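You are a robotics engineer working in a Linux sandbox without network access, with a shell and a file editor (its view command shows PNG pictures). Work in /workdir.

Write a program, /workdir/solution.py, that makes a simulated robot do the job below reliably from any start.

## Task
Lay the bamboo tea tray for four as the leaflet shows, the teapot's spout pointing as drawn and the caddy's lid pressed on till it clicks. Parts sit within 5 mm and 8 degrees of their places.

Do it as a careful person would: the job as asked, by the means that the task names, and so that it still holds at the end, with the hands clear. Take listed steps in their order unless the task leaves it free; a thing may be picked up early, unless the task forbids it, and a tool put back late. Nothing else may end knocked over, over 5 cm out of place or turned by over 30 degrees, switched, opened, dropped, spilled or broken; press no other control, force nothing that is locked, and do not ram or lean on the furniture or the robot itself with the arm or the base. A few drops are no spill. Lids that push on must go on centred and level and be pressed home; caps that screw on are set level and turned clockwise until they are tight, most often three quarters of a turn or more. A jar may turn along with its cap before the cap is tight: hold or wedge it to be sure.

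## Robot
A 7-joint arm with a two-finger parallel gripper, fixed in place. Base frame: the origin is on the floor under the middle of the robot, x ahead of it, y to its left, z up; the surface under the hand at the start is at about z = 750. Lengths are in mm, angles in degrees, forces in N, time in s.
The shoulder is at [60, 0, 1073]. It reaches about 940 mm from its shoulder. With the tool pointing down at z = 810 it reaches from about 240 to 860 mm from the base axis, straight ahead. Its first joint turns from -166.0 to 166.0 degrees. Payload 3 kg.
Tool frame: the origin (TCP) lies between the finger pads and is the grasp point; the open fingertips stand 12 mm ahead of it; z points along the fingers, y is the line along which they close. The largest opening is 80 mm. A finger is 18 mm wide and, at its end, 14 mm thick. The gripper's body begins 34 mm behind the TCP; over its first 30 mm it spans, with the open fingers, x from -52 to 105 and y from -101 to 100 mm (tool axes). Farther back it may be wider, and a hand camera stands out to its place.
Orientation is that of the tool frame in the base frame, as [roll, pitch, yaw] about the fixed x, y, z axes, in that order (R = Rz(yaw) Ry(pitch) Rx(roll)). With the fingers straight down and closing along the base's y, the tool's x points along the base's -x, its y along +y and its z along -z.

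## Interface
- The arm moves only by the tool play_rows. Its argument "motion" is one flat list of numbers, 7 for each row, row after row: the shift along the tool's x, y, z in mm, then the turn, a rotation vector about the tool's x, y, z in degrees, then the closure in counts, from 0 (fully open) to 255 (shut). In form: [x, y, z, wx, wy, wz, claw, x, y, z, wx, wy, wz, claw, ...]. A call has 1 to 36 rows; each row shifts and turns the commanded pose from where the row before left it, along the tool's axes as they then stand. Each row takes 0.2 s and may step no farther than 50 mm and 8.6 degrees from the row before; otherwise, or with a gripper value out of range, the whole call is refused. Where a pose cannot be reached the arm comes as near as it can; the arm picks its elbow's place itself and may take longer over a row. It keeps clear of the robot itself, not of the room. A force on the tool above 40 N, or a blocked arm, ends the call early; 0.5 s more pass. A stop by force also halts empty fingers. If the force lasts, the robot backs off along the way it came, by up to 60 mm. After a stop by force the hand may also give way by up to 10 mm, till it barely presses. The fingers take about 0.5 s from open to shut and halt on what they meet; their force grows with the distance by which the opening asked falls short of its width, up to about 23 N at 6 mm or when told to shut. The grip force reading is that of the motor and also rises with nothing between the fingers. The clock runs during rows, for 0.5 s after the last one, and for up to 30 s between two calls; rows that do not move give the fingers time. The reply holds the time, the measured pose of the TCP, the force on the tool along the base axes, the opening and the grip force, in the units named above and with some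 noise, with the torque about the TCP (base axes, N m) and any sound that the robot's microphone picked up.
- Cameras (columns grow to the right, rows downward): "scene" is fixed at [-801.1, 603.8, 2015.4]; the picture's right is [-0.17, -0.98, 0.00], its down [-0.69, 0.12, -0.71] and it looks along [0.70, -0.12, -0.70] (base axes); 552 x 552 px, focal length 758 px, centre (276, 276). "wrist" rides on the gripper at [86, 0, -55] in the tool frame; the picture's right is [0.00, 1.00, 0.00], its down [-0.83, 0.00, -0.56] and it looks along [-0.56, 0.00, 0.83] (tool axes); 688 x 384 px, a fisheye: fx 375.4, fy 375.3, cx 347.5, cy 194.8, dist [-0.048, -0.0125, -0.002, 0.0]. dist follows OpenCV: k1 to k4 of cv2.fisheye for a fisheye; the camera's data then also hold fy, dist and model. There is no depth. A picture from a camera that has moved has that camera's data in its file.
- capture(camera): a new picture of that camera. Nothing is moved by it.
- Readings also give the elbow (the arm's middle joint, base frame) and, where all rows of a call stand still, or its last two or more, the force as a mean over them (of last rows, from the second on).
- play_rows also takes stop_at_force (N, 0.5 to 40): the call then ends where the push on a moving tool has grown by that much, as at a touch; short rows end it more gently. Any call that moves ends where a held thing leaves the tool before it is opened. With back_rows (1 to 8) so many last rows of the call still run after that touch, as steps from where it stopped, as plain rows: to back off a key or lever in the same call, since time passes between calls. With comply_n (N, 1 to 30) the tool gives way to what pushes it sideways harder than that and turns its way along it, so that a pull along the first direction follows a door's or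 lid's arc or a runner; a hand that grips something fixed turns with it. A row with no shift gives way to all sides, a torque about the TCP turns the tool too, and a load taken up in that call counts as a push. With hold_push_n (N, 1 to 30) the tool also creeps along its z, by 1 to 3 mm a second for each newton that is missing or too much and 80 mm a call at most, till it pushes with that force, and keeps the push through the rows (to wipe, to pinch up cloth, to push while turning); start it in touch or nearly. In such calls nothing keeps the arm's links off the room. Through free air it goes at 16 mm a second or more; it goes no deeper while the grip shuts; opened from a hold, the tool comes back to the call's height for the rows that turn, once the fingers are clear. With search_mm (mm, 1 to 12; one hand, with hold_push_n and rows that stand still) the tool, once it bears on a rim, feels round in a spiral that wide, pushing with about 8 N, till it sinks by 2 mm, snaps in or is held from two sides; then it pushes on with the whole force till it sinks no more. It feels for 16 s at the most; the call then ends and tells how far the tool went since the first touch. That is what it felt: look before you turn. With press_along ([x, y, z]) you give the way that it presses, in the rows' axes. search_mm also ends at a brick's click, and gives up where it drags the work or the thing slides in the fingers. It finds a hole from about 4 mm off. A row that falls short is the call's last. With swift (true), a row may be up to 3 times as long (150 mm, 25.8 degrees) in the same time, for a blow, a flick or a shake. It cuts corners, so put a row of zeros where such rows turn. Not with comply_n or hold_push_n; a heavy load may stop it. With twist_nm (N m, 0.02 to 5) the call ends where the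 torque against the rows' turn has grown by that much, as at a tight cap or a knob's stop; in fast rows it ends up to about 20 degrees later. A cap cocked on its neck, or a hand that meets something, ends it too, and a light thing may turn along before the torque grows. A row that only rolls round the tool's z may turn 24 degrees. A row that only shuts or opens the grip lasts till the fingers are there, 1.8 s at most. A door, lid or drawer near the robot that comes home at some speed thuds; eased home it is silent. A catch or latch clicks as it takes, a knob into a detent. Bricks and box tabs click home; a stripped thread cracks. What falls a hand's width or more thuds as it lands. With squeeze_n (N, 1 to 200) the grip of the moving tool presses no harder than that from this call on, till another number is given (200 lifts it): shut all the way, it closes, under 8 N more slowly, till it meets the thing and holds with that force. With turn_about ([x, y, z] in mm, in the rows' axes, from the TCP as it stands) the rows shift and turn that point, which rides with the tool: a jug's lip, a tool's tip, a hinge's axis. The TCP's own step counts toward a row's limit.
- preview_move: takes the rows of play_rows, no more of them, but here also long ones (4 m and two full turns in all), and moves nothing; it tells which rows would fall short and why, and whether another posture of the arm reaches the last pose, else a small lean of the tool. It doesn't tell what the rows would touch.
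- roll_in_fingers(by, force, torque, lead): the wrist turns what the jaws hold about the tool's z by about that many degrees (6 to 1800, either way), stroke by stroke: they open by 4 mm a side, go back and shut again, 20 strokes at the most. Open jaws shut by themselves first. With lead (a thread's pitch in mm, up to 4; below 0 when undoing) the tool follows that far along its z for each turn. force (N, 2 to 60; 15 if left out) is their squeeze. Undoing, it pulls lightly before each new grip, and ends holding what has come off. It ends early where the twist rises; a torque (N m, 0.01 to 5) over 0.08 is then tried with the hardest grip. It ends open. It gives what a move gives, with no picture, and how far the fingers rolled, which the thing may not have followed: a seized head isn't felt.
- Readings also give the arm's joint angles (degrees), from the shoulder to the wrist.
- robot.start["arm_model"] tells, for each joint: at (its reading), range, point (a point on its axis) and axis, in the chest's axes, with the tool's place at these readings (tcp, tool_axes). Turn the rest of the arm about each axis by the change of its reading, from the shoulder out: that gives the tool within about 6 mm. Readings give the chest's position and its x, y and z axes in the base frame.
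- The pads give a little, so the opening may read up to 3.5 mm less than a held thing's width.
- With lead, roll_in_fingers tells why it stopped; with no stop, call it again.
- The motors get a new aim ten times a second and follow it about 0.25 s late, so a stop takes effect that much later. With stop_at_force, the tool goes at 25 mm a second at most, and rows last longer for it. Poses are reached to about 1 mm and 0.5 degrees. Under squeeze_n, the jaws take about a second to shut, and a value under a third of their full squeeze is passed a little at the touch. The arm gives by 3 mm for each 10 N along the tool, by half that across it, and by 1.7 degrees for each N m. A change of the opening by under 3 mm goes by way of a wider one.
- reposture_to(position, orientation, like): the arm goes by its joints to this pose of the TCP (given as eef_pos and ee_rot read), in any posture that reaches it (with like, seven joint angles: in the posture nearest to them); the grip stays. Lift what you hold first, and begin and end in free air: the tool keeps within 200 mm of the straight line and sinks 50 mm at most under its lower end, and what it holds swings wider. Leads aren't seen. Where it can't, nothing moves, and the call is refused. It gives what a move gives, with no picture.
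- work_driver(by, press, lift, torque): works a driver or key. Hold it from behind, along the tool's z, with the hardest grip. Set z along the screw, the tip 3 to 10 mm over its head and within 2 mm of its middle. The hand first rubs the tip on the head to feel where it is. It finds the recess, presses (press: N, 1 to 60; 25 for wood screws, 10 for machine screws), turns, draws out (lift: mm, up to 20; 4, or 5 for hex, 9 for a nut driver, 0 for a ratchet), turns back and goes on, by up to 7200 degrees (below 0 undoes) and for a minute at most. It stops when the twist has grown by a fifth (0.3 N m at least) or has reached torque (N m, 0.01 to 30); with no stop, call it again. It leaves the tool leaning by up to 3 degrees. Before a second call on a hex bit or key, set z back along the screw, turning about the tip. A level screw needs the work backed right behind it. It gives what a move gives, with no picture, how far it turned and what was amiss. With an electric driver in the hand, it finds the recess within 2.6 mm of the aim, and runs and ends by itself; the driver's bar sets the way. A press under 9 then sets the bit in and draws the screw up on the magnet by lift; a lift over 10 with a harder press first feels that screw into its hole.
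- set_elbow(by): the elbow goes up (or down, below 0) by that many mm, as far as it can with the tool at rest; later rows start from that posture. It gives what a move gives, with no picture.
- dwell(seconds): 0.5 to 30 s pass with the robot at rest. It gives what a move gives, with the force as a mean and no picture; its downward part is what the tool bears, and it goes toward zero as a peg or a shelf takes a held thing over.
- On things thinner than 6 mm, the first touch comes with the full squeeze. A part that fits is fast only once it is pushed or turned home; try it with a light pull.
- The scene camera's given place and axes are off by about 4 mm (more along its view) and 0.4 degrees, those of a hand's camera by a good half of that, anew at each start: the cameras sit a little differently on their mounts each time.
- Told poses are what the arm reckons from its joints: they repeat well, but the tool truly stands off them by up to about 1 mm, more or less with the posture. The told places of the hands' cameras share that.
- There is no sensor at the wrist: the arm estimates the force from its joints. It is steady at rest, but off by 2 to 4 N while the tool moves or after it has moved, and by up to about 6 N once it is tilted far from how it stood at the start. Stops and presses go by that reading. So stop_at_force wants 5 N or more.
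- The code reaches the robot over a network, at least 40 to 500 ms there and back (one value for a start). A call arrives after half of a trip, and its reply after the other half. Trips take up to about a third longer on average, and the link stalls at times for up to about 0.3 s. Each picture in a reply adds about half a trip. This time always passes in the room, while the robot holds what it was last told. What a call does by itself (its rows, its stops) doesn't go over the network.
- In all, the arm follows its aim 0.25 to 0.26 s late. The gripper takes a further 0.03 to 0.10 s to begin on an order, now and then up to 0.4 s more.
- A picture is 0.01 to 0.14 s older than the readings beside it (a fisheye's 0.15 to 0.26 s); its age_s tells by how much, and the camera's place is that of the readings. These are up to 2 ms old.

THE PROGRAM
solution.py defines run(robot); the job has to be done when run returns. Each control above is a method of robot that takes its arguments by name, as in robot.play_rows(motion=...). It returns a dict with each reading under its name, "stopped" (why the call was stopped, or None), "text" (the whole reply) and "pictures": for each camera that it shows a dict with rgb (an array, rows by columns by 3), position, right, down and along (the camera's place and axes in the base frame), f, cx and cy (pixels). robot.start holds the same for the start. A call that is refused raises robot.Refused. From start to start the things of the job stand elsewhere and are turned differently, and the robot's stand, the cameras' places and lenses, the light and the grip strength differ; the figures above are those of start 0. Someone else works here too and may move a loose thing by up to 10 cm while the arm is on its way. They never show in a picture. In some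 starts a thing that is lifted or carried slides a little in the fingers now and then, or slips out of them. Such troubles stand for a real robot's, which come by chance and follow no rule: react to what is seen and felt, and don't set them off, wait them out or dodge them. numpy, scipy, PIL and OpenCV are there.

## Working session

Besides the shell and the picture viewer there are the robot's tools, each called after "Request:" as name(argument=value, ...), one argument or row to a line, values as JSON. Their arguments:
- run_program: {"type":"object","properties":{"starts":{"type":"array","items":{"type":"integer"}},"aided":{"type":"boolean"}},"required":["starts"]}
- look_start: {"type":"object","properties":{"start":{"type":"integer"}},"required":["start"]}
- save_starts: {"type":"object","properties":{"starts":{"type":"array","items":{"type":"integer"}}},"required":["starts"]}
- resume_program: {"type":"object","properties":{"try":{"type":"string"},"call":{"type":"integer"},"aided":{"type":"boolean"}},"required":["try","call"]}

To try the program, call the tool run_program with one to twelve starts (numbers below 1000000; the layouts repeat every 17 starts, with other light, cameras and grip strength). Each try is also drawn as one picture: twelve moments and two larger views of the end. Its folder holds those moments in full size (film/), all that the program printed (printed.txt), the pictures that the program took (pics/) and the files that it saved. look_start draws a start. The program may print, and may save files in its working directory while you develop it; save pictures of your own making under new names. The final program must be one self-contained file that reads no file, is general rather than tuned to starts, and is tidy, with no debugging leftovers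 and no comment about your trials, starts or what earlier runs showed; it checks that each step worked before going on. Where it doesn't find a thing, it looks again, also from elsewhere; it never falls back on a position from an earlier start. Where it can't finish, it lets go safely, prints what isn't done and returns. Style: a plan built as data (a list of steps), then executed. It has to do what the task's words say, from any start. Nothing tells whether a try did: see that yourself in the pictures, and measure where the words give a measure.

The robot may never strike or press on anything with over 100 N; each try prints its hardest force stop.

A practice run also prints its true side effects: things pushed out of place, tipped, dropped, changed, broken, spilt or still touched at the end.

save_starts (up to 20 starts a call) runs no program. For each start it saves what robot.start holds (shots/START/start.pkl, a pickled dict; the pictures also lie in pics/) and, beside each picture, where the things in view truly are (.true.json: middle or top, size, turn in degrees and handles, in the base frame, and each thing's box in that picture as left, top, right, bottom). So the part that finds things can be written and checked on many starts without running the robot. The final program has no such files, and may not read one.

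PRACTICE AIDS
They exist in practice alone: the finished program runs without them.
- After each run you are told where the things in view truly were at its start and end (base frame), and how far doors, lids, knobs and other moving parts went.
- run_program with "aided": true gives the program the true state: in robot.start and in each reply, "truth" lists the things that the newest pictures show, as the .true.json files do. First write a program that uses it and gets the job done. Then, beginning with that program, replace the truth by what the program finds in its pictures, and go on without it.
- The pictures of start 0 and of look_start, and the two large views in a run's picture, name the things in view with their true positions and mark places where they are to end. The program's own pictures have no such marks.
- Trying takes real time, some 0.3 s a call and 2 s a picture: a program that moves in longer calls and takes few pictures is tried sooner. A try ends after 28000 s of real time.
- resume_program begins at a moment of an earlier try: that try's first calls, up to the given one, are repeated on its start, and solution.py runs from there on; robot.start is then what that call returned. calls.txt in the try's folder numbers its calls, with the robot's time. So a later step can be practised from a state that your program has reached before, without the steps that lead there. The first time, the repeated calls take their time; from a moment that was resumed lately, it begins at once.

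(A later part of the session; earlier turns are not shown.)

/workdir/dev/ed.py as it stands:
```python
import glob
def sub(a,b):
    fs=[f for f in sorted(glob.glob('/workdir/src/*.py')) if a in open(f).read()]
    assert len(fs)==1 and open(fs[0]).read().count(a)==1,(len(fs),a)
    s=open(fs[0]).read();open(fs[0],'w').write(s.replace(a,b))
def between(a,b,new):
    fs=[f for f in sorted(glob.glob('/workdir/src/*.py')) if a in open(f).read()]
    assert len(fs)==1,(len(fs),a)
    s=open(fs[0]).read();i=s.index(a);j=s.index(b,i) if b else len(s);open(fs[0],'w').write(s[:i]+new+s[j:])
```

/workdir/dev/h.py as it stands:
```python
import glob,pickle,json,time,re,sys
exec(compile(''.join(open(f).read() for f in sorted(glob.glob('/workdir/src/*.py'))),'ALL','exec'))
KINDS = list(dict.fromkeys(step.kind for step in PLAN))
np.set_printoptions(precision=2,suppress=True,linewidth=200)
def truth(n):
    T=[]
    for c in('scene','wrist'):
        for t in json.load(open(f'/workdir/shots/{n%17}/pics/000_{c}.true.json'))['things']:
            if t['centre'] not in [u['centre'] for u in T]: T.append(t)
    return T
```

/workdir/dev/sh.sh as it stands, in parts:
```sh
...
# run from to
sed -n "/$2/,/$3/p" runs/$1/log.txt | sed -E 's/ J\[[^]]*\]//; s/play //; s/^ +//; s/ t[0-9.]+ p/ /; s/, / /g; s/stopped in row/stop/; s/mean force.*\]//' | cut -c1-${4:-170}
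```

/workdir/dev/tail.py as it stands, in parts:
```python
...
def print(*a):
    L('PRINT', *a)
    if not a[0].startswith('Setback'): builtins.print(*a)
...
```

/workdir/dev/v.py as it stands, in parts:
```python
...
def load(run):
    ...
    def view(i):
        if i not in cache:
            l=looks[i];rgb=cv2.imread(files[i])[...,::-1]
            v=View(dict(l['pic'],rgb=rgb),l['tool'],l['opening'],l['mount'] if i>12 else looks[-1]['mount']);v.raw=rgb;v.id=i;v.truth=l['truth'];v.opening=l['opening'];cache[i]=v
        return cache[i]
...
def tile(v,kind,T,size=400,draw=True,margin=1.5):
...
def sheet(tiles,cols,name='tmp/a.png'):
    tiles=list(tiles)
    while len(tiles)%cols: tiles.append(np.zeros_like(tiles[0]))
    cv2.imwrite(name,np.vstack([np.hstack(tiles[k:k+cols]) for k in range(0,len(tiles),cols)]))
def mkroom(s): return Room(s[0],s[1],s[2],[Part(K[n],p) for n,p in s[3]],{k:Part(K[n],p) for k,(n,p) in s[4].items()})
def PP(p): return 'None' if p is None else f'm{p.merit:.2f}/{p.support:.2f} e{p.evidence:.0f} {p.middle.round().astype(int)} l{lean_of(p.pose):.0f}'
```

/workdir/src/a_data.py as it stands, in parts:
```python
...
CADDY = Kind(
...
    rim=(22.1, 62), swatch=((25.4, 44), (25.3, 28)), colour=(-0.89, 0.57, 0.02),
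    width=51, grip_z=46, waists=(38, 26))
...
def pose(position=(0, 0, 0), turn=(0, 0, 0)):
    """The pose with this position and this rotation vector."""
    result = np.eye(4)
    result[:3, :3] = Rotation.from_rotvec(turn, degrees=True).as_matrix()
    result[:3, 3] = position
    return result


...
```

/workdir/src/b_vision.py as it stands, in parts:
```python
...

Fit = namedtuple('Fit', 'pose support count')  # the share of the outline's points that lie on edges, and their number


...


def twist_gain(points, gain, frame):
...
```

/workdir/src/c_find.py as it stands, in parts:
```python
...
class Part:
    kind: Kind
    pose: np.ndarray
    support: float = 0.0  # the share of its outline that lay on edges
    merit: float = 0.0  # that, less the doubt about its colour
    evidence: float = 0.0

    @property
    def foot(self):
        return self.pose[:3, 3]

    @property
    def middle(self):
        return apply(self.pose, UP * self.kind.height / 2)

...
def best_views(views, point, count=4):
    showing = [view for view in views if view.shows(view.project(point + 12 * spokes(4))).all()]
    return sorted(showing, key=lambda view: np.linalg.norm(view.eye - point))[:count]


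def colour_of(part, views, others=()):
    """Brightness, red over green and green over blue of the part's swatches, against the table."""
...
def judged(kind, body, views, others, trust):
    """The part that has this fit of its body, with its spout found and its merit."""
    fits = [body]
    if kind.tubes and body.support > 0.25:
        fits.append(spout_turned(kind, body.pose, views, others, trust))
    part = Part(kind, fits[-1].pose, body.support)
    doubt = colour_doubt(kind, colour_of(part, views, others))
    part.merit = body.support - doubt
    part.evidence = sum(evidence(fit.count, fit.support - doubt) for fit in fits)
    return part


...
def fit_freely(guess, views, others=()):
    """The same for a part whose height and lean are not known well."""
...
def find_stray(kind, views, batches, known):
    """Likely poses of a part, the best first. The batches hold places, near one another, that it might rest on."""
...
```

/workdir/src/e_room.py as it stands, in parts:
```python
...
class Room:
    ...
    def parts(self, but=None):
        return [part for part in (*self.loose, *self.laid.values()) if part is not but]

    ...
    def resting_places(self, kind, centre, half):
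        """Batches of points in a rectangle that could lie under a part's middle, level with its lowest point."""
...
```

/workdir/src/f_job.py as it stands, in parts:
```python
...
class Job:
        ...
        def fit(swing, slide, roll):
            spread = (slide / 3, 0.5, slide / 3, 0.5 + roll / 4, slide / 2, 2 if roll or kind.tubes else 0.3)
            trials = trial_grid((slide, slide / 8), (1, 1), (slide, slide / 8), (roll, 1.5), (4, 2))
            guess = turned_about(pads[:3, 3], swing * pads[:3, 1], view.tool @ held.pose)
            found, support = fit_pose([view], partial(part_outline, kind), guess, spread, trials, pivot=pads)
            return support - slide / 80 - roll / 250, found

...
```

```bash
cd /workdir && python3 - <<'E'
exec(open('/workdir/dev/ed.py').read())
sub('''CHANCE = 0.17  # the share of any outline that lies on some edge
Fit = namedtuple('Fit', 'pose support count')  # the share of the outline's points that lie on edges, and their number

''','''Fit = namedtuple('Fit', 'pose support count')  # the share of the outline's points that lie on edges, and their number


def evidence(count, support):
    """For choosing among poses that show more or less outline: points add to it if they fit about as well as the rest."""
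    return count * max(support, 0) ** 2.5

''')
sub("    evidence: float = 0.0  # by how many points more than chance it lay on edges\n","    evidence: float = 0.0\n")
sub("sum(fit.count * (fit.support - doubt - CHANCE) for fit in fits)","sum(evidence(fit.count, fit.support - doubt) for fit in fits)")
E
cat > tmp/s5.py <<'E'
exec(open('/workdir/dev/v.py').read())
run='runs/011_start12';view,fits,looks=load(run)
R=[r for r in pickle.load(open(run+'/rooms.pkl','rb')) if r[0]=='stock'];print([(r[1],r[3]) for r in R][:8])
r=R[1];room=mkroom(r[2]);V=[view(r[1]+k) for k in range(r[3])]
for p in find_stray(CADDY,V,room.resting_places(CADDY,r[4],r[5]),room.parts())[:4]: print(PP(p))
best=max((fit_freely(Part(CADDY,pose((x,y,782))),V,room.parts()) for x in range(490,520,6) for y in range(380,410,6)),key=lambda p:p.support)
print(PP(best),colour_of(best,V),len(best_views(V,best.middle)))
sheet([tile(v,CADDY,best.pose,300) for v in V],3)
E
python3 tmp/s5.py; grep stray runs/011_start12/log.txt | sed -n 3,9p | cut -c1-150
```

```text
[(22, 3), (38, 3), (41, 3), (50, 9), (72, 3), (78, 3), (90, 9), (124, 3)]
m0.24/0.49 e3 [337 312 789] l146
m0.19/0.44 e2 [349 310 794] l168
m0.15/0.40 e1 [347 321 804] l158
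m0.14/0.38 e1 [348 319 778] l163
m0.17/0.54 e6 [504 395 813] l0 [-0.9   0.55  0.27] 3
  stray v31+3 2s teapot m0.49/0.49 [119. 577. 792.] l59; teapot m0.45/0.45 [120. 577. 793.] l124
  stray v38+3 5s caddy m0.28/0.54 [351. 317. 794.] l157; caddy m0.21/0.46 [522. 220. 786.] l160
  stray v41+3 4s caddy m0.70/0.91 [373. 469. 788.] l166; caddy m0.45/0.67 [424. 413. 791.] l176
  stray v44+3 0s 
  stray v47+3 0s 
  stray v50+9 21s caddy m0.39/0.59 [330. 314. 765.] l162; caddy m0.27/0.48 [337. 313. 792.] l166
  stray v59+3 0s 
```

View /workdir/tmp/a.png

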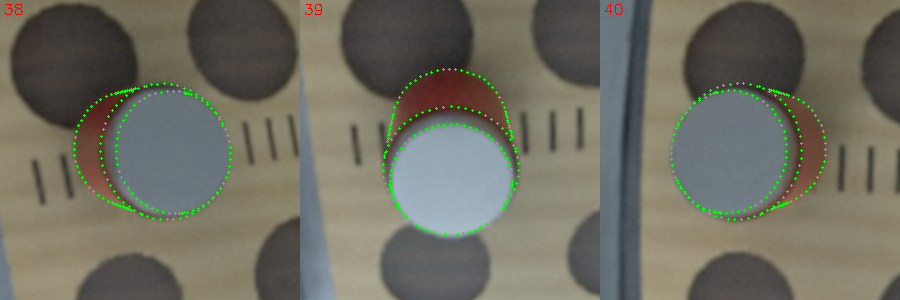

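```bash
cd /workdir && grep -E '^    #(3[7-9][0-9]|40[0-9]) ' runs/011_start12/log.txt | sed -E 's/F\[[^]]*\]//; s/ t[0-9.]+ / /; s/ o[0-9.]+ g[0-9.]+//; s/^ +//; s/mean force.*//' | cut -c1-100; grep -c repo runs/*/log.txt | grep -v ':0'; cat runs/009*/log.txt | grep -o 'J\[[^]]*\]' | tr -d 'J[]' | awk '{a=($3<0?-$3:$3); h[int(a/10)]++} END{for(k in h) print k*10,h[k]}' | sort -n | tr '\n' ';'
```

```text
#370 play n3 p[368.8, 468.7, 810.9]  J[ 75  29 -18 124  17  30  31] 
#371 play n1 p[368.6, 468.6, 831.4]  J[ 76  26 -18 124  16  32  32] 
#372 play n11 p[369.0, 468.3, 910.6]  J[ 70  15 -14 125   5  40  -4] 
#374 play n12 p[429.8, 298.2, 891.1]  J[ -5  16  43 161   7 -33 -19] 
#376 play n2 p[429.9, 298.2, 891.1]  J[ -5  16  43 161   7 -33 -19] 
#377 play n8 p[429.5, 297.9, 950.5]  J[-21  -1  52 162 -26 -22  14] 
#378 play n13 p[515.7, 445.0, 969.5]  J[  4  49  58  81 -35  92  20] 
#380 play n9 p[393.5, 559.8, 968.8]  J[ 22  53  59  75 -38  95  20] 
#382 play n13 p[526.6, 256.1, 1016.6]  J[-33  30  71 107 -24  84  19] 
#384 play n9 p[390.2, 266.7, 1017.1]  J[-62  23 106 130 -20  78  18] 
#386 play n9 p[409.2, 401.5, 1016.4]  J[-11  28  69 107 -22  84  18] 
#388 play n8 p[342.0, 324.2, 1083.3]  J[-71  37 127 137 -31  70  25] 
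#389 repo n0 p[341.8, 324.1, 1083.3]  J[ 48 -21   1 139   0  62   0] 
#390 play n15 p[430.8, 299.6, 889.9]  J[ 124  -50 -102  148 -130   28   81] 
#392 play n2 p[430.8, 299.6, 890.0]  J[ 124  -50 -102  148 -130   28   81] 
#393 play n8 p[430.8, 300.6, 949.9]  J[ 116  -42  -90  149 -115   23   74] 
#394 play n13 p[502.9, 420.7, 965.6]  J[164 -69 -93  97 -63  94  35] out of reach, approached as far
#396 play n9 p[503.6, 420.6, 965.5]  J[164 -70 -92  97 -64  95  36] out of reach, approached as far 
#398 play n9 p[528.0, 257.9, 1016.2]  J[142 -66 -85 103 -53 105  39] 
#400 play n9 p[392.0, 267.2, 1016.2]  J[135 -68 -76 125 -50 103  45] 
#402 play n9 p[410.4, 403.2, 1016.7]  J[162 -65 -86 103 -52 104  38] 
#404 play n8 p[342.0, 325.0, 1083.3]  J[135 -70 -63 133 -57  94  46] 
#405 repo n0 p[342.3, 325.0, 1083.2]  J[ 48 -21   1 139   1  62   0] 
#406 play n15 p[430.0, 298.6, 891.4]  J[ -57  -24  106  146  133   20 -116] 
#408 play n2 p[430.0, 298.6, 891.5]  J[ -57  -24  106  146  133   20 -116] 
#409 play n8 p[430.2, 298.7, 950.4]  J[ -31   -8   79  144  125    5 -117] 
runs/009_start24/log.txt:1
runs/011_start11/log.txt:24
runs/011_start12/log.txt:22
0 1054;10 497;20 195;30 100;40 31;50 15;
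```

```bash
cd /workdir; wc src/*.py dev/*; cat src/a_data.py src/b_vision.py
```

```text
   249   1407  10303 src/a_data.py
   342   2195  17211 src/b_vision.py
   302   1939  15073 src/c_find.py
   147    749   6520 src/d_arm.py
   315   2248  17122 src/e_room.py
   476   2517  22553 src/f_job.py
    39    252   2067 dev/base0.py
    24    102   1310 dev/cam.py
    19    123   1062 dev/drop.py
     9     36    487 dev/ed.py
    20    180   1082 dev/g1.py
    31    249   1573 dev/g2.py
    45    301   2913 dev/g3.py
    24     42   1164 dev/g4.py
    10     37    485 dev/h.py
     5     43    296 dev/mk.sh
    24     92   1156 dev/obs.py
    46    167   3643 dev/refine.py
     3     33    201 dev/sh.sh
    23    134   1498 dev/sum.py
    75    689   5847 dev/tail.py
    12     56    568 dev/tr.py
    30     84   1800 dev/v.py
  2270  13675 115934 total
"""Lay the bamboo tea tray for four guests, as its leaflet shows.

Every part is a turned shape whose outline is fitted to the hand camera's pictures; the tray's own pattern
calibrates that camera. PLAN lists the leaflet's steps. Each is looked at before, during and after the move.
Lengths are in mm and angles in degrees; a pose is a 4 x 4 matrix.
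"""
import re
from collections import Counter, namedtuple
from dataclasses import dataclass, field, replace
from functools import cached_property, lru_cache, partial
from itertools import product

import cv2
import numpy as np
from numpy.lib.stride_tricks import sliding_window_view
from scipy.ndimage import gaussian_filter, gaussian_filter1d, maximum_filter
from scipy.sparse.csgraph import dijkstra
from scipy.spatial.transform import Rotation

# ---------------------------------------------------------------- the tea set

TABLE_Z = 750.0
MAT_HEIGHT = 4.0

# Tray frame: origin in the middle of its top, x to the right and y to the back as the leaflet draws it.
TRAY_HALF = (170.0, 110.0)
TRAY_HEIGHT = 32.0
RECESS_DEPTH = 4.0
RECESSES = {  # x, y, radius
    'pot recess': (-98.0, 43.0, 43.2),
    'pitcher recess': (30.0, 48.0, 27.3),
    'caddy recess': (120.0, 48.0, 26.8),
    'recess 1': (-123.0, -64.0, 29.0),
    'recess 2': (-41.0, -64.0, 29.0),
    'recess 3': (41.0, -64.0, 29.0),
    'recess 4': (123.0, -64.0, 29.0),
}


@dataclass(eq=False)
class Kind:
    """A sort of part. Its frame lies in the middle of its foot, z up."""
    name: str
    profile: tuple  # (radius, height, shows as a crease), from the foot up the outside and down the inside
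    rim: tuple  # (radius, height) of the circle that shows best from above
    swatch: tuple  # (radius, height) of rings that have the part's colour
    colour: tuple  # brightness, red over green and green over blue, as logarithms against the table
    width: float  # between the fingers
    grip_z: float  # of the TCP over the foot
    waists: tuple = ()  # heights at which it can be held across when it has fallen over
    grip_r: float = 0.0  # of the TCP from the axis, for a part that is taken by its wall
    grip_roll: float = 0.0  # that lays the outer finger flat on such a wall
    tubes: tuple = ()  # (radius, centre line in the x-z plane) of spout and handle

    @cached_property
    def shape(self):
        return np.array(self.profile, float)

    @cached_property
    def radius(self):
        return self.shape[:, 0].max()

    @cached_property
    def height(self):
        return self.shape[:, 1].max()

    @cached_property
    def tiers(self):
        """(radius, height) of the upright cylinders that together cover the part's body."""
        corners = {(r, z) for r, z, _ in self.profile}
        return [(r, z) for r, z in corners if sum(r2 >= r and z2 >= z for r2, z2 in corners) == 1]

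    @cached_property
    def skin(self):
        """Points on the part's outside."""
        line, _, radii = tube_lines(self, 8.0)
        return np.vstack([r * spokes(20) + UP * z for r, z, _ in self.profile[1:self.shape[:, 1].argmax() + 1]]
                         + [line + radii[:, None] * side for side in spokes(4)[:, ::-1]])

    @cached_property
    def section(self):
        """The solid's half section, at four cells a millimetre."""
        cells = np.zeros((300, 220), np.uint8)
        cv2.fillPoly(cells, [np.round(self.shape[:, :2] * 4 + (0, 4)).astype(np.int32)], 1)
        return cv2.erode(cells, np.ones((3, 3))) > 0


DISH = Kind(
    'pot dish', ((0, 0, 0), (41.7, 0, 1), (45.5, 16.8, 1), (41.9, 16.8, 1), (30.5, 4.8, 1), (0, 4.8, 0)),
    rim=(45, 17), swatch=((10, 5), (22, 5)), colour=(-0.83, 0.0, -0.01),
    width=11, grip_z=18.2, grip_r=39, grip_roll=12)
TEAPOT = Kind(
    'teapot', ((0, 0, 0), (26.4, 0, 1), (29, 3.3, 0), (37.6, 17.6, 0), (39.2, 24, 0), (37.9, 37.6, 0), (28.8, 54.3, 0),
               (27.3, 57.4, 1), (25.2, 57, 1), (25, 4, 0), (0, 4, 0)),
    rim=(25.5, 57), swatch=((35, 43), (32.3, 48)), colour=(-0.54, 0.28, 0.09),
    width=77.5, grip_z=30, waists=(28,),
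    tubes=((5.1, ((-41.1, 29.2), (-51.6, 36.7), (-59.5, 54.1))),
           (4.0, ((35, 45.9), (52.1, 49.7), (58.6, 48.1), (63, 41.8), (62.7, 33.1), (57.2, 26.6), (40.9, 21.7)))))
INFUSER = Kind(
    'infuser', ((0, 0, 0), (19.6, 0, 1), (24.5, 36.2, 0), (27.8, 36.2, 0), (27.9, 46, 1), (21.3, 45.6, 1), (17.6, 3, 0),
                (0, 3, 0)),
    rim=(21.5, 46), swatch=((25, 46), (20, 30)), colour=(-0.46, 0.0, -0.01),
    width=56, grip_z=48, waists=(39, 28))
POT_LID = Kind(
    'teapot lid', ((0, 0, 0), (16, 0, 1), (19, 7.5, 0), (27.7, 7.5, 0), (28.2, 9.9, 0), (18.4, 15.1, 0), (5.7, 17.6, 1),
                   (7.4, 22.3, 0), (7.6, 29.5, 0), (5.5, 31.2, 0), (0, 31.2, 0)),
    rim=(28.2, 8.5), swatch=((23, 12.6), (15, 16)), colour=(-0.57, 0.31, 0.06),
    width=16, grip_z=31, waists=(9,))
PITCHER = Kind(
    'pitcher', ((0, 0, 0), (25.6, 0, 1), (27.6, 6.7, 0), (28.8, 28, 0), (28.3, 60, 0), (27, 62, 0), (25.7, 62, 1),
                (25.7, 28, 0), (23.3, 3.7, 1), (0, 3.7, 0)),
    rim=(27, 62), swatch=((27, 62), (25.5, 54), (28.6, 45)), colour=(-0.06, 0.03, 0.05),
    width=57, grip_z=48, waists=(38, 27))
STRAINER = Kind(
    'strainer', ((0, 0, 0), (20.2, 0, 1), (25, 9.2, 0), (28.7, 9.2, 0), (29.4, 21, 1), (26.2, 21, 1), (17.4, 3.7, 1),
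                 (0, 3.7, 0)),
    rim=(29.3, 21), swatch=((28, 21), (23, 14.7)), colour=(-0.57, 0.19, 0.62),
    width=59, grip_z=22, waists=(15,))
CADDY = Kind(
    'caddy', ((0, 0, 0), (25.1, 0, 1), (25.4, 52, 1), (23.8, 52, 0), (22.1, 62, 1), (0, 62, 0)),
    rim=(22.1, 62), swatch=((25.4, 44), (25.3, 28)), colour=(-0.89, 0.57, 0.02),
    width=51, grip_z=46, waists=(38, 26))
CADDY_LID = Kind(
    'caddy lid', ((0, 11.2, 0), (24, 11.2, 1), (24.4, 0, 1), (26.9, 0, 0), (26.9, 15.1, 1), (0, 15.1, 0)),
    rim=(27, 15), swatch=((10, 15.1), (21, 15.1)), colour=(-0.55, 0.62, 0.01),
    width=54.5, grip_z=15, waists=(8, 13))
COASTER = Kind(
    'coaster', ((0, 0, 0), (27.6, 0, 1), (28, 12.5, 1), (19.4, 12.5, 1), (16.5, 8.6, 1), (0, 8.6, 0)),
    rim=(28, 12.5), swatch=((24, 12.5), (9, 8.6)), colour=(-0.82, 0.2, 0.15),
    width=55.5, grip_z=18, waists=(7, 12))
CUP = Kind(
    'cup', ((0, 0, 0), (14.7, 0, 1), (14.2, 7.5, 0), (22.5, 14.4, 0), (24.9, 33.3, 0), (23.9, 34.4, 0), (22.9, 34.4, 1),
            (20, 15, 0), (0, 8, 0)),
    rim=(24, 34), swatch=((22, 29), (23.5, 34.4), (24.1, 27)), colour=(0, 0, 0),
    width=48.5, grip_z=30, waists=(25,))
GREEN_CUP = replace(CUP, name='green cup', colour=(-0.37, -0.16, 0.12))
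WHITE_CUP = replace(CUP, name='white cup', colour=(-0.18, 0.01, 0.03))
BLUE_CUP = replace(CUP, name='blue cup', colour=(-0.65, -0.2, -0.26))
YELLOW_CUP = replace(CUP, name='yellow cup', colour=(-0.52, 0.16, 0.45))

# ---------------------------------------------------------------- the plan


@dataclass(frozen=True)
class Step:
    action: str  # the method of Job that does it
    part: str
    kind: Kind
    onto: str  # a recess of the tray, or the part of an earlier step
    rise: float = 0.0  # of the part's foot over the foot of what it stands on
    slack: float = 0.0  # how far it may stand off the middle of that, to be nearer the middle of the recess


PLAN = [
    Step('lay', 'pot dish', DISH, 'pot recess'),
    Step('lay', 'teapot', TEAPOT, 'pot dish', 5.0, 1.5),
    Step('lay', 'infuser', INFUSER, 'teapot', 21.0),
    Step('lay', 'teapot lid', POT_LID, 'infuser', 38.7, 0.8),
    Step('lay', 'caddy', CADDY, 'caddy recess'),
    Step('lay', 'pitcher', PITCHER, 'pitcher recess'),
    Step('lay', 'caddy lid', CADDY_LID, 'caddy', 53.2),
    Step('press', 'caddy lid', CADDY_LID, 'caddy', 53.2),
    Step('lay', 'strainer', STRAINER, 'pitcher', 53.0),
    Step('lay', 'coaster 1', COASTER, 'recess 1'),
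    Step('lay', 'coaster 2', COASTER, 'recess 2'),
    Step('lay', 'coaster 3', COASTER, 'recess 3'),
    Step('lay', 'coaster 4', COASTER, 'recess 4'),
    Step('lay', 'green cup', GREEN_CUP, 'coaster 1', 9.0, 0.5),
    Step('lay', 'white cup', WHITE_CUP, 'coaster 2', 9.0, 0.5),
    Step('lay', 'blue cup', BLUE_CUP, 'coaster 3', 9.0, 0.5),
    Step('lay', 'yellow cup', YELLOW_CUP, 'coaster 4', 9.0, 0.5),
]
STEP_OF = {step.part: step for step in PLAN if step.action == 'lay'}

# ---------------------------------------------------------------- geometry

UP = np.array([0.0, 0.0, 1.0])


def pose(position=(0, 0, 0), turn=(0, 0, 0)):
    """The pose with this position and this rotation vector."""
    result = np.eye(4)
    result[:3, :3] = Rotation.from_rotvec(turn, degrees=True).as_matrix()
    result[:3, 3] = position
    return result


def apply(frame, points):
    return np.asarray(points, float) @ frame[:3, :3].T + frame[:3, 3]


def inverse(frame):
    return np.linalg.inv(frame)


def raised(frame, height):
    return pose((0, 0, height)) @ frame


def turn_of(frame):
    return Rotation.from_matrix(frame[:3, :3]).as_rotvec(degrees=True)


def turn_between(a, b):
    """The least rotation vector that turns one direction into another."""
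    return unit(np.cross(a, b)) * np.degrees(np.arccos(np.clip(unit(a) @ unit(b), -1, 1)))


def turned_about(point, turn, frame):
    return pose(point, turn) @ pose(-point) @ frame


def bearing(vector):
    return float(np.degrees(np.arctan2(vector[1], vector[0])))


def lean_of(frame):
    return float(np.degrees(np.arccos(np.clip(frame[2, 2], -1, 1))))


def wrap(angle, lowest=-180.0):
    return (angle - lowest) % 360 + lowest


def unit(vectors):
    return vectors / (np.linalg.norm(vectors, axis=-1, keepdims=True) + 1e-12)


def apart(a, b):
    """Level distance between two points."""
    return float(np.hypot(a[0] - b[0], a[1] - b[1]))


def outside(frame, half, points):
    """How far the points lie outside a rectangle of the frame's x-y plane; below 0 inside."""
    return (abs(apply(inverse(frame), points)[..., :2]) - half).max(-1)


def spokes(count):
    angles = np.arange(count) * 2 * np.pi / count
    return np.stack([np.cos(angles), np.sin(angles), np.zeros(count)], 1)


def ground_grid(centre, half, cell):
    """Points of a level rectangle round the centre; rows run along y, columns along x."""
    x, y = np.meshgrid(*(np.arange(-side, side + cell / 2, cell) for side in half))
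    return np.stack([x, y, np.zeros_like(x)], -1) + centre


# ---------------------------------------------------------------- pictures

CAMERA_SLANT = 34.2
NOMINAL_MOUNT = pose((85.6, 0, -54.5), (0, -CAMERA_SLANT, 0)) @ pose(turn=(0, 0, 90))
EDGE_STEP = 0.5  # pixels between the samples across an edge
FAINT_EDGE = 0.035  # change of log colour per pixel that counts as half an edge


def hand_boxes(opening):
    """Corner points of the convex pieces of the hand that its camera sees, in the tool frame."""
    gap = opening / 2
    pieces = [list(product((-20, 20), (y, y + 34), (-34, -50))) for y in range(-102, 102, 34)]
    for side in (-1, 1):
        def slab(half, inner, outer, z):
            return list(product((-half, half), (side * (gap + inner), side * (gap + outer)), (z,)))
        pieces.append(slab(10, -1, 15, 13) + slab(10, -1, 16, -8))
        pieces.append(slab(10, 0, 16, -5) + slab(12, 8, 29, -22) + slab(12, 8, 29, -36))
    return pieces


class View:
    """A picture of the hand camera, and that camera's pose (axes: right, down, along)."""

    def __init__(self, picture, tool, opening, mount=None):
        self.rgb = cv2.GaussianBlur(np.asarray(picture['rgb'], np.float32), (0, 0), 0.8)
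        self.focal = np.array([picture['f'], picture['fy']])
        self.centre = np.array([picture['cx'], picture['cy']])
        self.fisheye = np.array(picture['dist'])
        self.tool = tool
        self.frame = tool @ (NOMINAL_MOUNT if mount is None else mount)
        self.free = np.zeros(self.rgb.shape[:2], np.uint8)
        self.free[3:-3, 3:-3] = 1
        rows, columns = np.indices(self.free.shape)
        self.free[np.hypot(columns - self.centre[0], rows - self.centre[1]) > 0.95 * self.focal[0]] = 0
        for corners in hand_boxes(opening):
            hull = cv2.convexHull(self.project(apply(tool, corners)).astype(np.int32))
            cv2.fillConvexPoly(self.free, hull, 0)

    @property
    def eye(self):
        return self.frame[:3, 3]

    def project(self, points):
        local = (points - self.eye) @ self.frame[:3, :3]
        off_axis = np.hypot(local[..., 0], local[..., 1]) + 1e-9
        angle = np.minimum(np.arctan2(off_axis, local[..., 2]), 1.5)
        scale = angle * np.polyval([*self.fisheye[::-1], 1], angle * angle) / off_axis
        return local[..., :2] * scale[..., None] * self.focal + self.centre

    @staticmethod
    def sample(image, pixels, how=cv2.INTER_LINEAR):
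        if pixels.ndim == 2:
            return View.sample(image, pixels[:, None], how)[:, 0]
        if pixels.size == 0:
            return np.zeros(pixels.shape[:2] + image.shape[2:], image.dtype)
        return cv2.remap(image, np.clip(pixels, -9, 9999).astype(np.float32), None, how)

    def shows(self, pixels):
        return self.sample(self.free, pixels, cv2.INTER_NEAREST) > 0

    @cached_property
    def tone(self):
        return np.log(self.rgb + 16)

    @cached_property
    def white(self):
        """The tone of the table: that of the brighter among the pale pixels."""
        tones = self.tone[self.free > 0][::7]
        pale = tones[(abs(tones[:, 0] - tones[:, 1] + 0.05) < 0.2) & (abs(tones[:, 1] - tones[:, 2] + 0.1) < 0.2)]
        tones = pale if len(pale) > 200 else tones
        return np.median(tones[tones[:, 1] >= np.percentile(tones[:, 1], 40)], 0)

    @cached_property
    def yellow(self):
        yellow = self.tone @ np.float32([0.4, 0.6, -1])
        return yellow - np.percentile(yellow, 20)

    @cached_property
    def slopes(self):
        """Per pixel, summed over the colours: the gradient's xx, xy and yy products."""
        level = 32 * (cv2.GaussianBlur(self.rgb, (0, 0), 8) + 16)
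        dx, dy = cv2.Scharr(self.rgb, -1, 1, 0) / level, cv2.Scharr(self.rgb, -1, 0, 1) / level
        return np.stack([(dx * dx).sum(2), (dx * dy).sum(2), (dy * dy).sum(2)], -1)

    def edges(self, points, tangents, reach):
        """Look for edges up to `reach` pixels to either side of the outline points that the picture shows.

        Gives those points, their pixels of travel across the edge per millimetre of shift, and for each a row of
        edge strengths (0 to 1) with the offsets at which they lie.
        """
        pixels = self.project(points)
        seen = self.shows(pixels)
        points, tangents, pixels = points[seen], tangents[seen], pixels[seen]
        along = unit(self.project(points + 0.1 * tangents) - pixels)
        across = np.stack([along[:, 1], -along[:, 0]], 1)
        gain = np.stack([((self.project(points + 0.1 * axis) - pixels) * across).sum(1) * 10 for axis in np.eye(3)], 1)
        offsets = np.arange(-round(reach / EDGE_STEP), round(reach / EDGE_STEP) + 1) * EDGE_STEP
        line = pixels[:, None] + offsets[:, None] * across[:, None]
        xx, xy, yy = np.moveaxis(self.sample(self.slopes, line, cv2.INTER_CUBIC), -1, 0)
        nx, ny = across[:, :1], across[:, 1:]
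        power = np.maximum(xx * nx * nx + 2 * xy * nx * ny + yy * ny * ny, 0)
        askew = np.maximum(xx + yy - power, 0)
        size = np.sqrt(power)
        before, after = np.roll(size, 1, 1), np.roll(size, -1, 1)
        peak = (size > before) & (size >= after) & self.shows(line)
        peak[:, [0, -1]] = False
        strength = peak * power / (power + 8 * askew + FAINT_EDGE ** 2)
        between = 0.5 * (after - before) / np.maximum(2 * size - before - after, 1e-9)
        return points, gain, strength, offsets + EDGE_STEP * np.clip(between, -0.5, 0.5)


# ---------------------------------------------------------------- outlines


def hidden(kind, points, eye, start=1.0, length=90.0, pace=0.75):
    """Which points the part's own solid hides from the eye; all in the part's frame."""
    rays = points[:, None] + unit(eye - points)[:, None] * np.arange(start, length, pace)[:, None]
    rows = np.clip(rays[..., 2] * 4 + 4.5, 0, kind.section.shape[0] - 1).astype(int)
    columns = np.minimum(np.hypot(rays[..., 0], rays[..., 1]) * 4 + 0.5, kind.section.shape[1] - 1).astype(int)
    return kind.section[rows, columns].any(1)


def tube_lines(kind, pace=2.0):
    """Points along the middle of the spout and the handle, with their directions and radii."""
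    points, directions, radii = [], [], []
    for radius, line in kind.tubes:
        corners = np.insert(np.array(line, float), 1, 0, axis=1)
        for a, b in zip(corners, corners[1:]):
            for share in np.arange(0, 1, pace / np.linalg.norm(b - a)):
                points.append(a + share * (b - a))
                directions.append(unit(b - a))
                radii.append(radius)
    return np.reshape(points, (-1, 3)), np.reshape(directions, (-1, 3)), np.array(radii)


def body_outline(kind, eye):
    """Points and tangents of the silhouette and creases that show from the eye, in the part's frame."""
    r, z, crease = kind.shape.T
    dr, dz = np.diff(r), np.diff(z)
    out = spokes(60)
    facing = dz[:, None] * (out @ eye - r[:-1, None]) - (dr * (eye[2] - z[:-1]))[:, None] > 0
    points, tangents = [], []
    for k in range(1, len(r) - 1):
        convex = dr[k - 1] * dz[k] > dz[k - 1] * dr[k]
        edge = (convex & (facing[k - 1] != facing[k])) | (facing[k - 1] & facing[k] & (crease[k] > 0))
        points.append(out[edge] * r[k] + UP * z[k])
        tangents.append(out[edge][:, [1, 0, 2]] * (-1, 1, 0))
    for k in np.flatnonzero(dz > 3):
        cosine = (r[k] + dr[k] * (eye[2] - z[k]) / dz[k]) / (np.hypot(*eye[:2]) + 1e-6)
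        if abs(cosine) < 1:
            shares = np.arange(1.5, dz[k], 3)[:, None] / dz[k]
            for angle in np.arctan2(eye[1], eye[0]) + np.arccos(cosine) * np.array([-1, 1]):
                side = np.array([np.cos(angle), np.sin(angle), 0])
                points.append(side * (r[k] + shares * dr[k]) + UP * (z[k] + shares * dz[k]))
                tangents.append(np.tile(unit(side * dr[k] + UP * dz[k]), (len(shares), 1)))
    points, tangents = np.vstack(points), np.vstack(tangents)
    seen = ~hidden(kind, points, eye)
    return points[seen], tangents[seen]


def tube_outline(kind, eye):
    """The same for spout and handle, leaving out what is seen end on."""
    middle, directions, radii = tube_lines(kind)
    aside = np.cross(directions, unit(eye - middle))
    points = np.vstack([middle + side * unit(aside) * radii[:, None] for side in (1, -1)])
    seen = np.tile(np.linalg.norm(aside, axis=1) > 0.4, 2) & ~hidden(kind, points, eye)
    return points[seen], np.tile(directions, (2, 1))[seen]


def part_outline(kind, eye):
    return tuple(np.vstack(rows) for rows in zip(body_outline(kind, eye), tube_outline(kind, eye)))


def tray_outline(eye):
    """Points and tangents of the slots, and of those edges of the tray's top whose wall is out of sight."""
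    rims = [(np.array([x, y, 0]) + radius * spokes(40), spokes(40)) for x, y, radius in RECESSES.values()]
    for side, (axis, other) in product((-1, 1), ((0, 1), (1, 0))):
        line = np.zeros((24, 3))
        line[:, axis] = side * TRAY_HALF[axis]
        line[:, other] = np.linspace(-0.95, 0.95, 24) * TRAY_HALF[other]
        rims.append((line, np.tile(-side * np.eye(3)[axis], (24, 1))))
    points, towards_wood = (np.vstack(rows) for rows in zip(*rims))
    clean = ((eye - points) * towards_wood).sum(1) > 0
    slots = np.array([(x + side, y, 0) for x in np.linspace(-150, 150, 25) for side in (-1.5, 1.5) for y in (-21, -13)])
    return (np.vstack([points[clean], slots]),
            np.vstack([np.cross(UP, towards_wood[clean]), np.tile([0.0, 1.0, 0.0], (len(slots), 1))]))


def unobstructed(points, eye, others):
    """Which points none of the other parts hides from the eye."""
    clear = np.ones(len(points), bool)
    for other in others:
        into = inverse(other.pose)
        local, local_eye = apply(into, points), apply(into, eye)
        rays = unit(local_eye - local)
        to_middle = UP * other.kind.height / 2 - local
        ahead = (to_middle * rays).sum(1)
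        bound = np.hypot(other.kind.radius, other.kind.height / 2)
        near = (np.linalg.norm(to_middle - ahead[:, None] * rays, axis=1) < bound) & (ahead > -bound)
        if near.any():
            entry = local[near] + rays[near] * np.maximum(ahead[near] - bound, 0)[:, None]
            clear[near] &= ~hidden(other.kind, entry, local_eye, length=2 * bound, pace=1.0)
    return clear


# ---------------------------------------------------------------- fitting

Fit = namedtuple('Fit', 'pose support count')  # the share of the outline's points that lie on edges, and their number


def evidence(count, support):
    """For choosing among poses that show more or less outline: points add to it if they fit about as well as the rest."""
    return count * max(support, 0) ** 2.5


def twist_gain(points, gain, frame):
    """Pixels of edge travel per millimetre of shift along, and per degree of turn about, the frame's axes."""
    turning = np.radians(np.cross(points - frame[:3, 3], gain))
    return np.hstack([gain @ frame[:3, :3], turning @ frame[:3, :3]])


def nearest_edges(strength, offsets, travel, width):
    pull = strength * np.exp(-0.5 * ((offsets - travel[:, None]) / width) ** 2)
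    best = (np.arange(len(pull)), pull.argmax(1))
    return pull[best], offsets[best]


def settle(gain, strength, offsets, change, expected, spread, widths):
    """The change of parameters that draws an outline onto its nearest edges, and each point's support then."""
    stiffness = np.diag(1 / np.square(spread))
    for width in widths:
        weight, target = nearest_edges(strength, offsets, gain @ change, width)
        weighted = gain.T * weight / 2
        change = np.linalg.solve(weighted @ gain + stiffness, weighted @ target + stiffness @ expected)
    return change, nearest_edges(strength, offsets, gain @ change, widths[-1])[0]


def best_trial(gain, strength, trials, width):
    """Of the trial changes, the one that lays the outline on most edges."""
    response = np.minimum(gaussian_filter1d(strength, width / EDGE_STEP, axis=1) * width / EDGE_STEP * 2.5, 1)
    response[:, [0, -1]] = 0
    columns = np.rint(trials @ gain.T / EDGE_STEP).astype(int) + response.shape[1] // 2
    return trials[response[np.arange(len(gain)), np.clip(columns, 0, response.shape[1] - 1)].sum(1).argmax()]


def outline_edges(view, outline, frame, reach, others=()):
    points, tangents = outline(apply(inverse(frame), view.eye))
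    points, tangents = apply(frame, points), tangents @ frame[:3, :3].T
    clear = unobstructed(points, view.eye, others)
    return view.edges(points[clear], tangents[clear], reach)


def trial_grid(*spans):
    """All combinations of six (half range, step) spans; None holds a parameter still."""
    axes = [[0.0] if span is None else np.arange(-span[0], span[0] + 1e-6, span[1]) for span in spans]
    return np.array(list(product(*axes, *[[0.0]] * (6 - len(spans)))))


def fit_pose(views, outline, guess, spread, trials=None, others=(), pivot=None):
    """Fit an outline to the views.

    The pose shifts along and turns about the axes of the pivot (by default its own), each by about its spread.
    """
    frame = guess if pivot is None else pivot
    offset = inverse(frame) @ guess
    total, support = np.zeros(6), 0.0
    scale = max(view.focal[0] / np.linalg.norm(view.eye - guess[:3, 3]) for view in views)
    for coarse in [True] * (trials is not None) + [False, False]:
        reach = 4 + (1.6 * scale * np.abs(trials).max() if coarse else 0)
        found = [outline_edges(view, outline, frame @ offset, reach, others) for view in views]
        points, gain, strength, offsets = (np.concatenate(rows) for rows in zip(*found))
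        if len(points) < 25:
            return Fit(guess, 0.0, 0)
        gain = twist_gain(points, gain, frame)
        width = max(1.0, 0.4 * scale)
        change = best_trial(gain, strength, trials, width) if coarse else np.zeros(6)
        change, support = settle(gain, strength, offsets, change, -total, spread, width * np.array([1.5, 1.2, 1, 1]))
        total += change
        frame = frame @ pose(change[:3], change[3:])
    return Fit(frame @ offset, float(support.mean()), len(support))


# ---------------------------------------------------------------- finding the tray

TRAY_SEEN = 0.55  # least share of the tray's outline that must lie on edges


def fit_tray(views, guess, others=()):
    trials = trial_grid((10, 1), (10, 1), None, None, None, (3, 0.5))
    return fit_pose(views, tray_outline, guess, (20, 20, 1.5, 0.01, 0.01, 10), trials, others)


def tray_guesses(view):
    """The likeliest rough poses of the tray, from the pattern of its yellow wood."""
    cell = 5.0
    grid = ground_grid(UP * (TABLE_Z + TRAY_HEIGHT), (950, 950), cell)
    pixels = view.project(grid)
    wood = np.clip((view.sample(view.yellow, pixels) - 0.33) / 0.1, -1, 1) * view.shows(pixels)
    patch = ground_grid(np.zeros(3), (225, 225), cell)
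    guesses = []
    for yaw in range(0, 360, 3):
        x, y, _ = np.moveaxis(apply(pose(turn=(0, 0, -yaw)), patch), -1, 0)
        outside = np.maximum(abs(x) - TRAY_HALF[0], abs(y) - TRAY_HALF[1])
        pattern = np.select([outside < 0, outside < 15], [1.0, -1.0]).astype(np.float32)
        for cx, cy, radius in RECESSES.values():
            pattern[np.hypot(x - cx, y - cy) < radius] = -1.5
        match = cv2.filter2D(wood, -1, pattern, borderType=cv2.BORDER_CONSTANT)
        guesses.append((float(match.max()), pose(grid[np.unravel_index(match.argmax(), match.shape)], (0, 0, yaw))))
    scores = np.array([score for score, _ in guesses])
    peaks = np.flatnonzero(scores == maximum_filter(scores, 9, mode='wrap'))
    return [guesses[k][1] for k in sorted(peaks, key=lambda k: -scores[k])[:4]]


def find_tray(view, load=()):
    """The tray's pose if the view shows it, else None. The parts on it are given in its own frame."""
    fits = [fit_tray([view], guess, [part.moved(guess) for part in load]) for guess in tray_guesses(view)]
    tray, support, _ = max(fits, key=lambda fit: fit.support)
    middles = apply(tray, [(x, y, 0) for x, y, _ in RECESSES.values()])
    return tray if support > TRAY_SEEN and view.shows(view.project(middles)).sum() >= 4 else None


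def calibrate(views, tray, mount):
    """Fit the tray's pose and the camera's pose on the hand together, from views all round the tray."""
    spread = np.array([10, 10, 0.02, 0.03, 0.03, 3, 1, 1, 2, 0.15, 0.15, 0.15])
    tray = raised(tray, TABLE_Z + TRAY_HEIGHT - tray[2, 3])
    total = np.zeros(12)
    for width in (4.0, 2.0, 1.2, 1.0):
        found = []
        for view in views:
            view.frame = view.tool @ mount
            points, gain, strength, offsets = outline_edges(view, tray_outline, tray, 3 * width)
            gain = np.hstack([twist_gain(points, gain, tray), -twist_gain(points, gain, view.frame)])
            found.append((gain, strength, offsets))
        gain, strength, offsets = (np.concatenate(rows) for rows in zip(*found))
        change, support = settle(gain, strength, offsets, np.zeros(12), -total, spread, [width] * 5)
        total += change
        tray, mount = tray @ pose(change[:3], change[3:6]), mount @ pose(change[6:9], change[9:])
    for view in views:
        view.frame = view.tool @ mount
    return tray, mount, float(support.mean())
```

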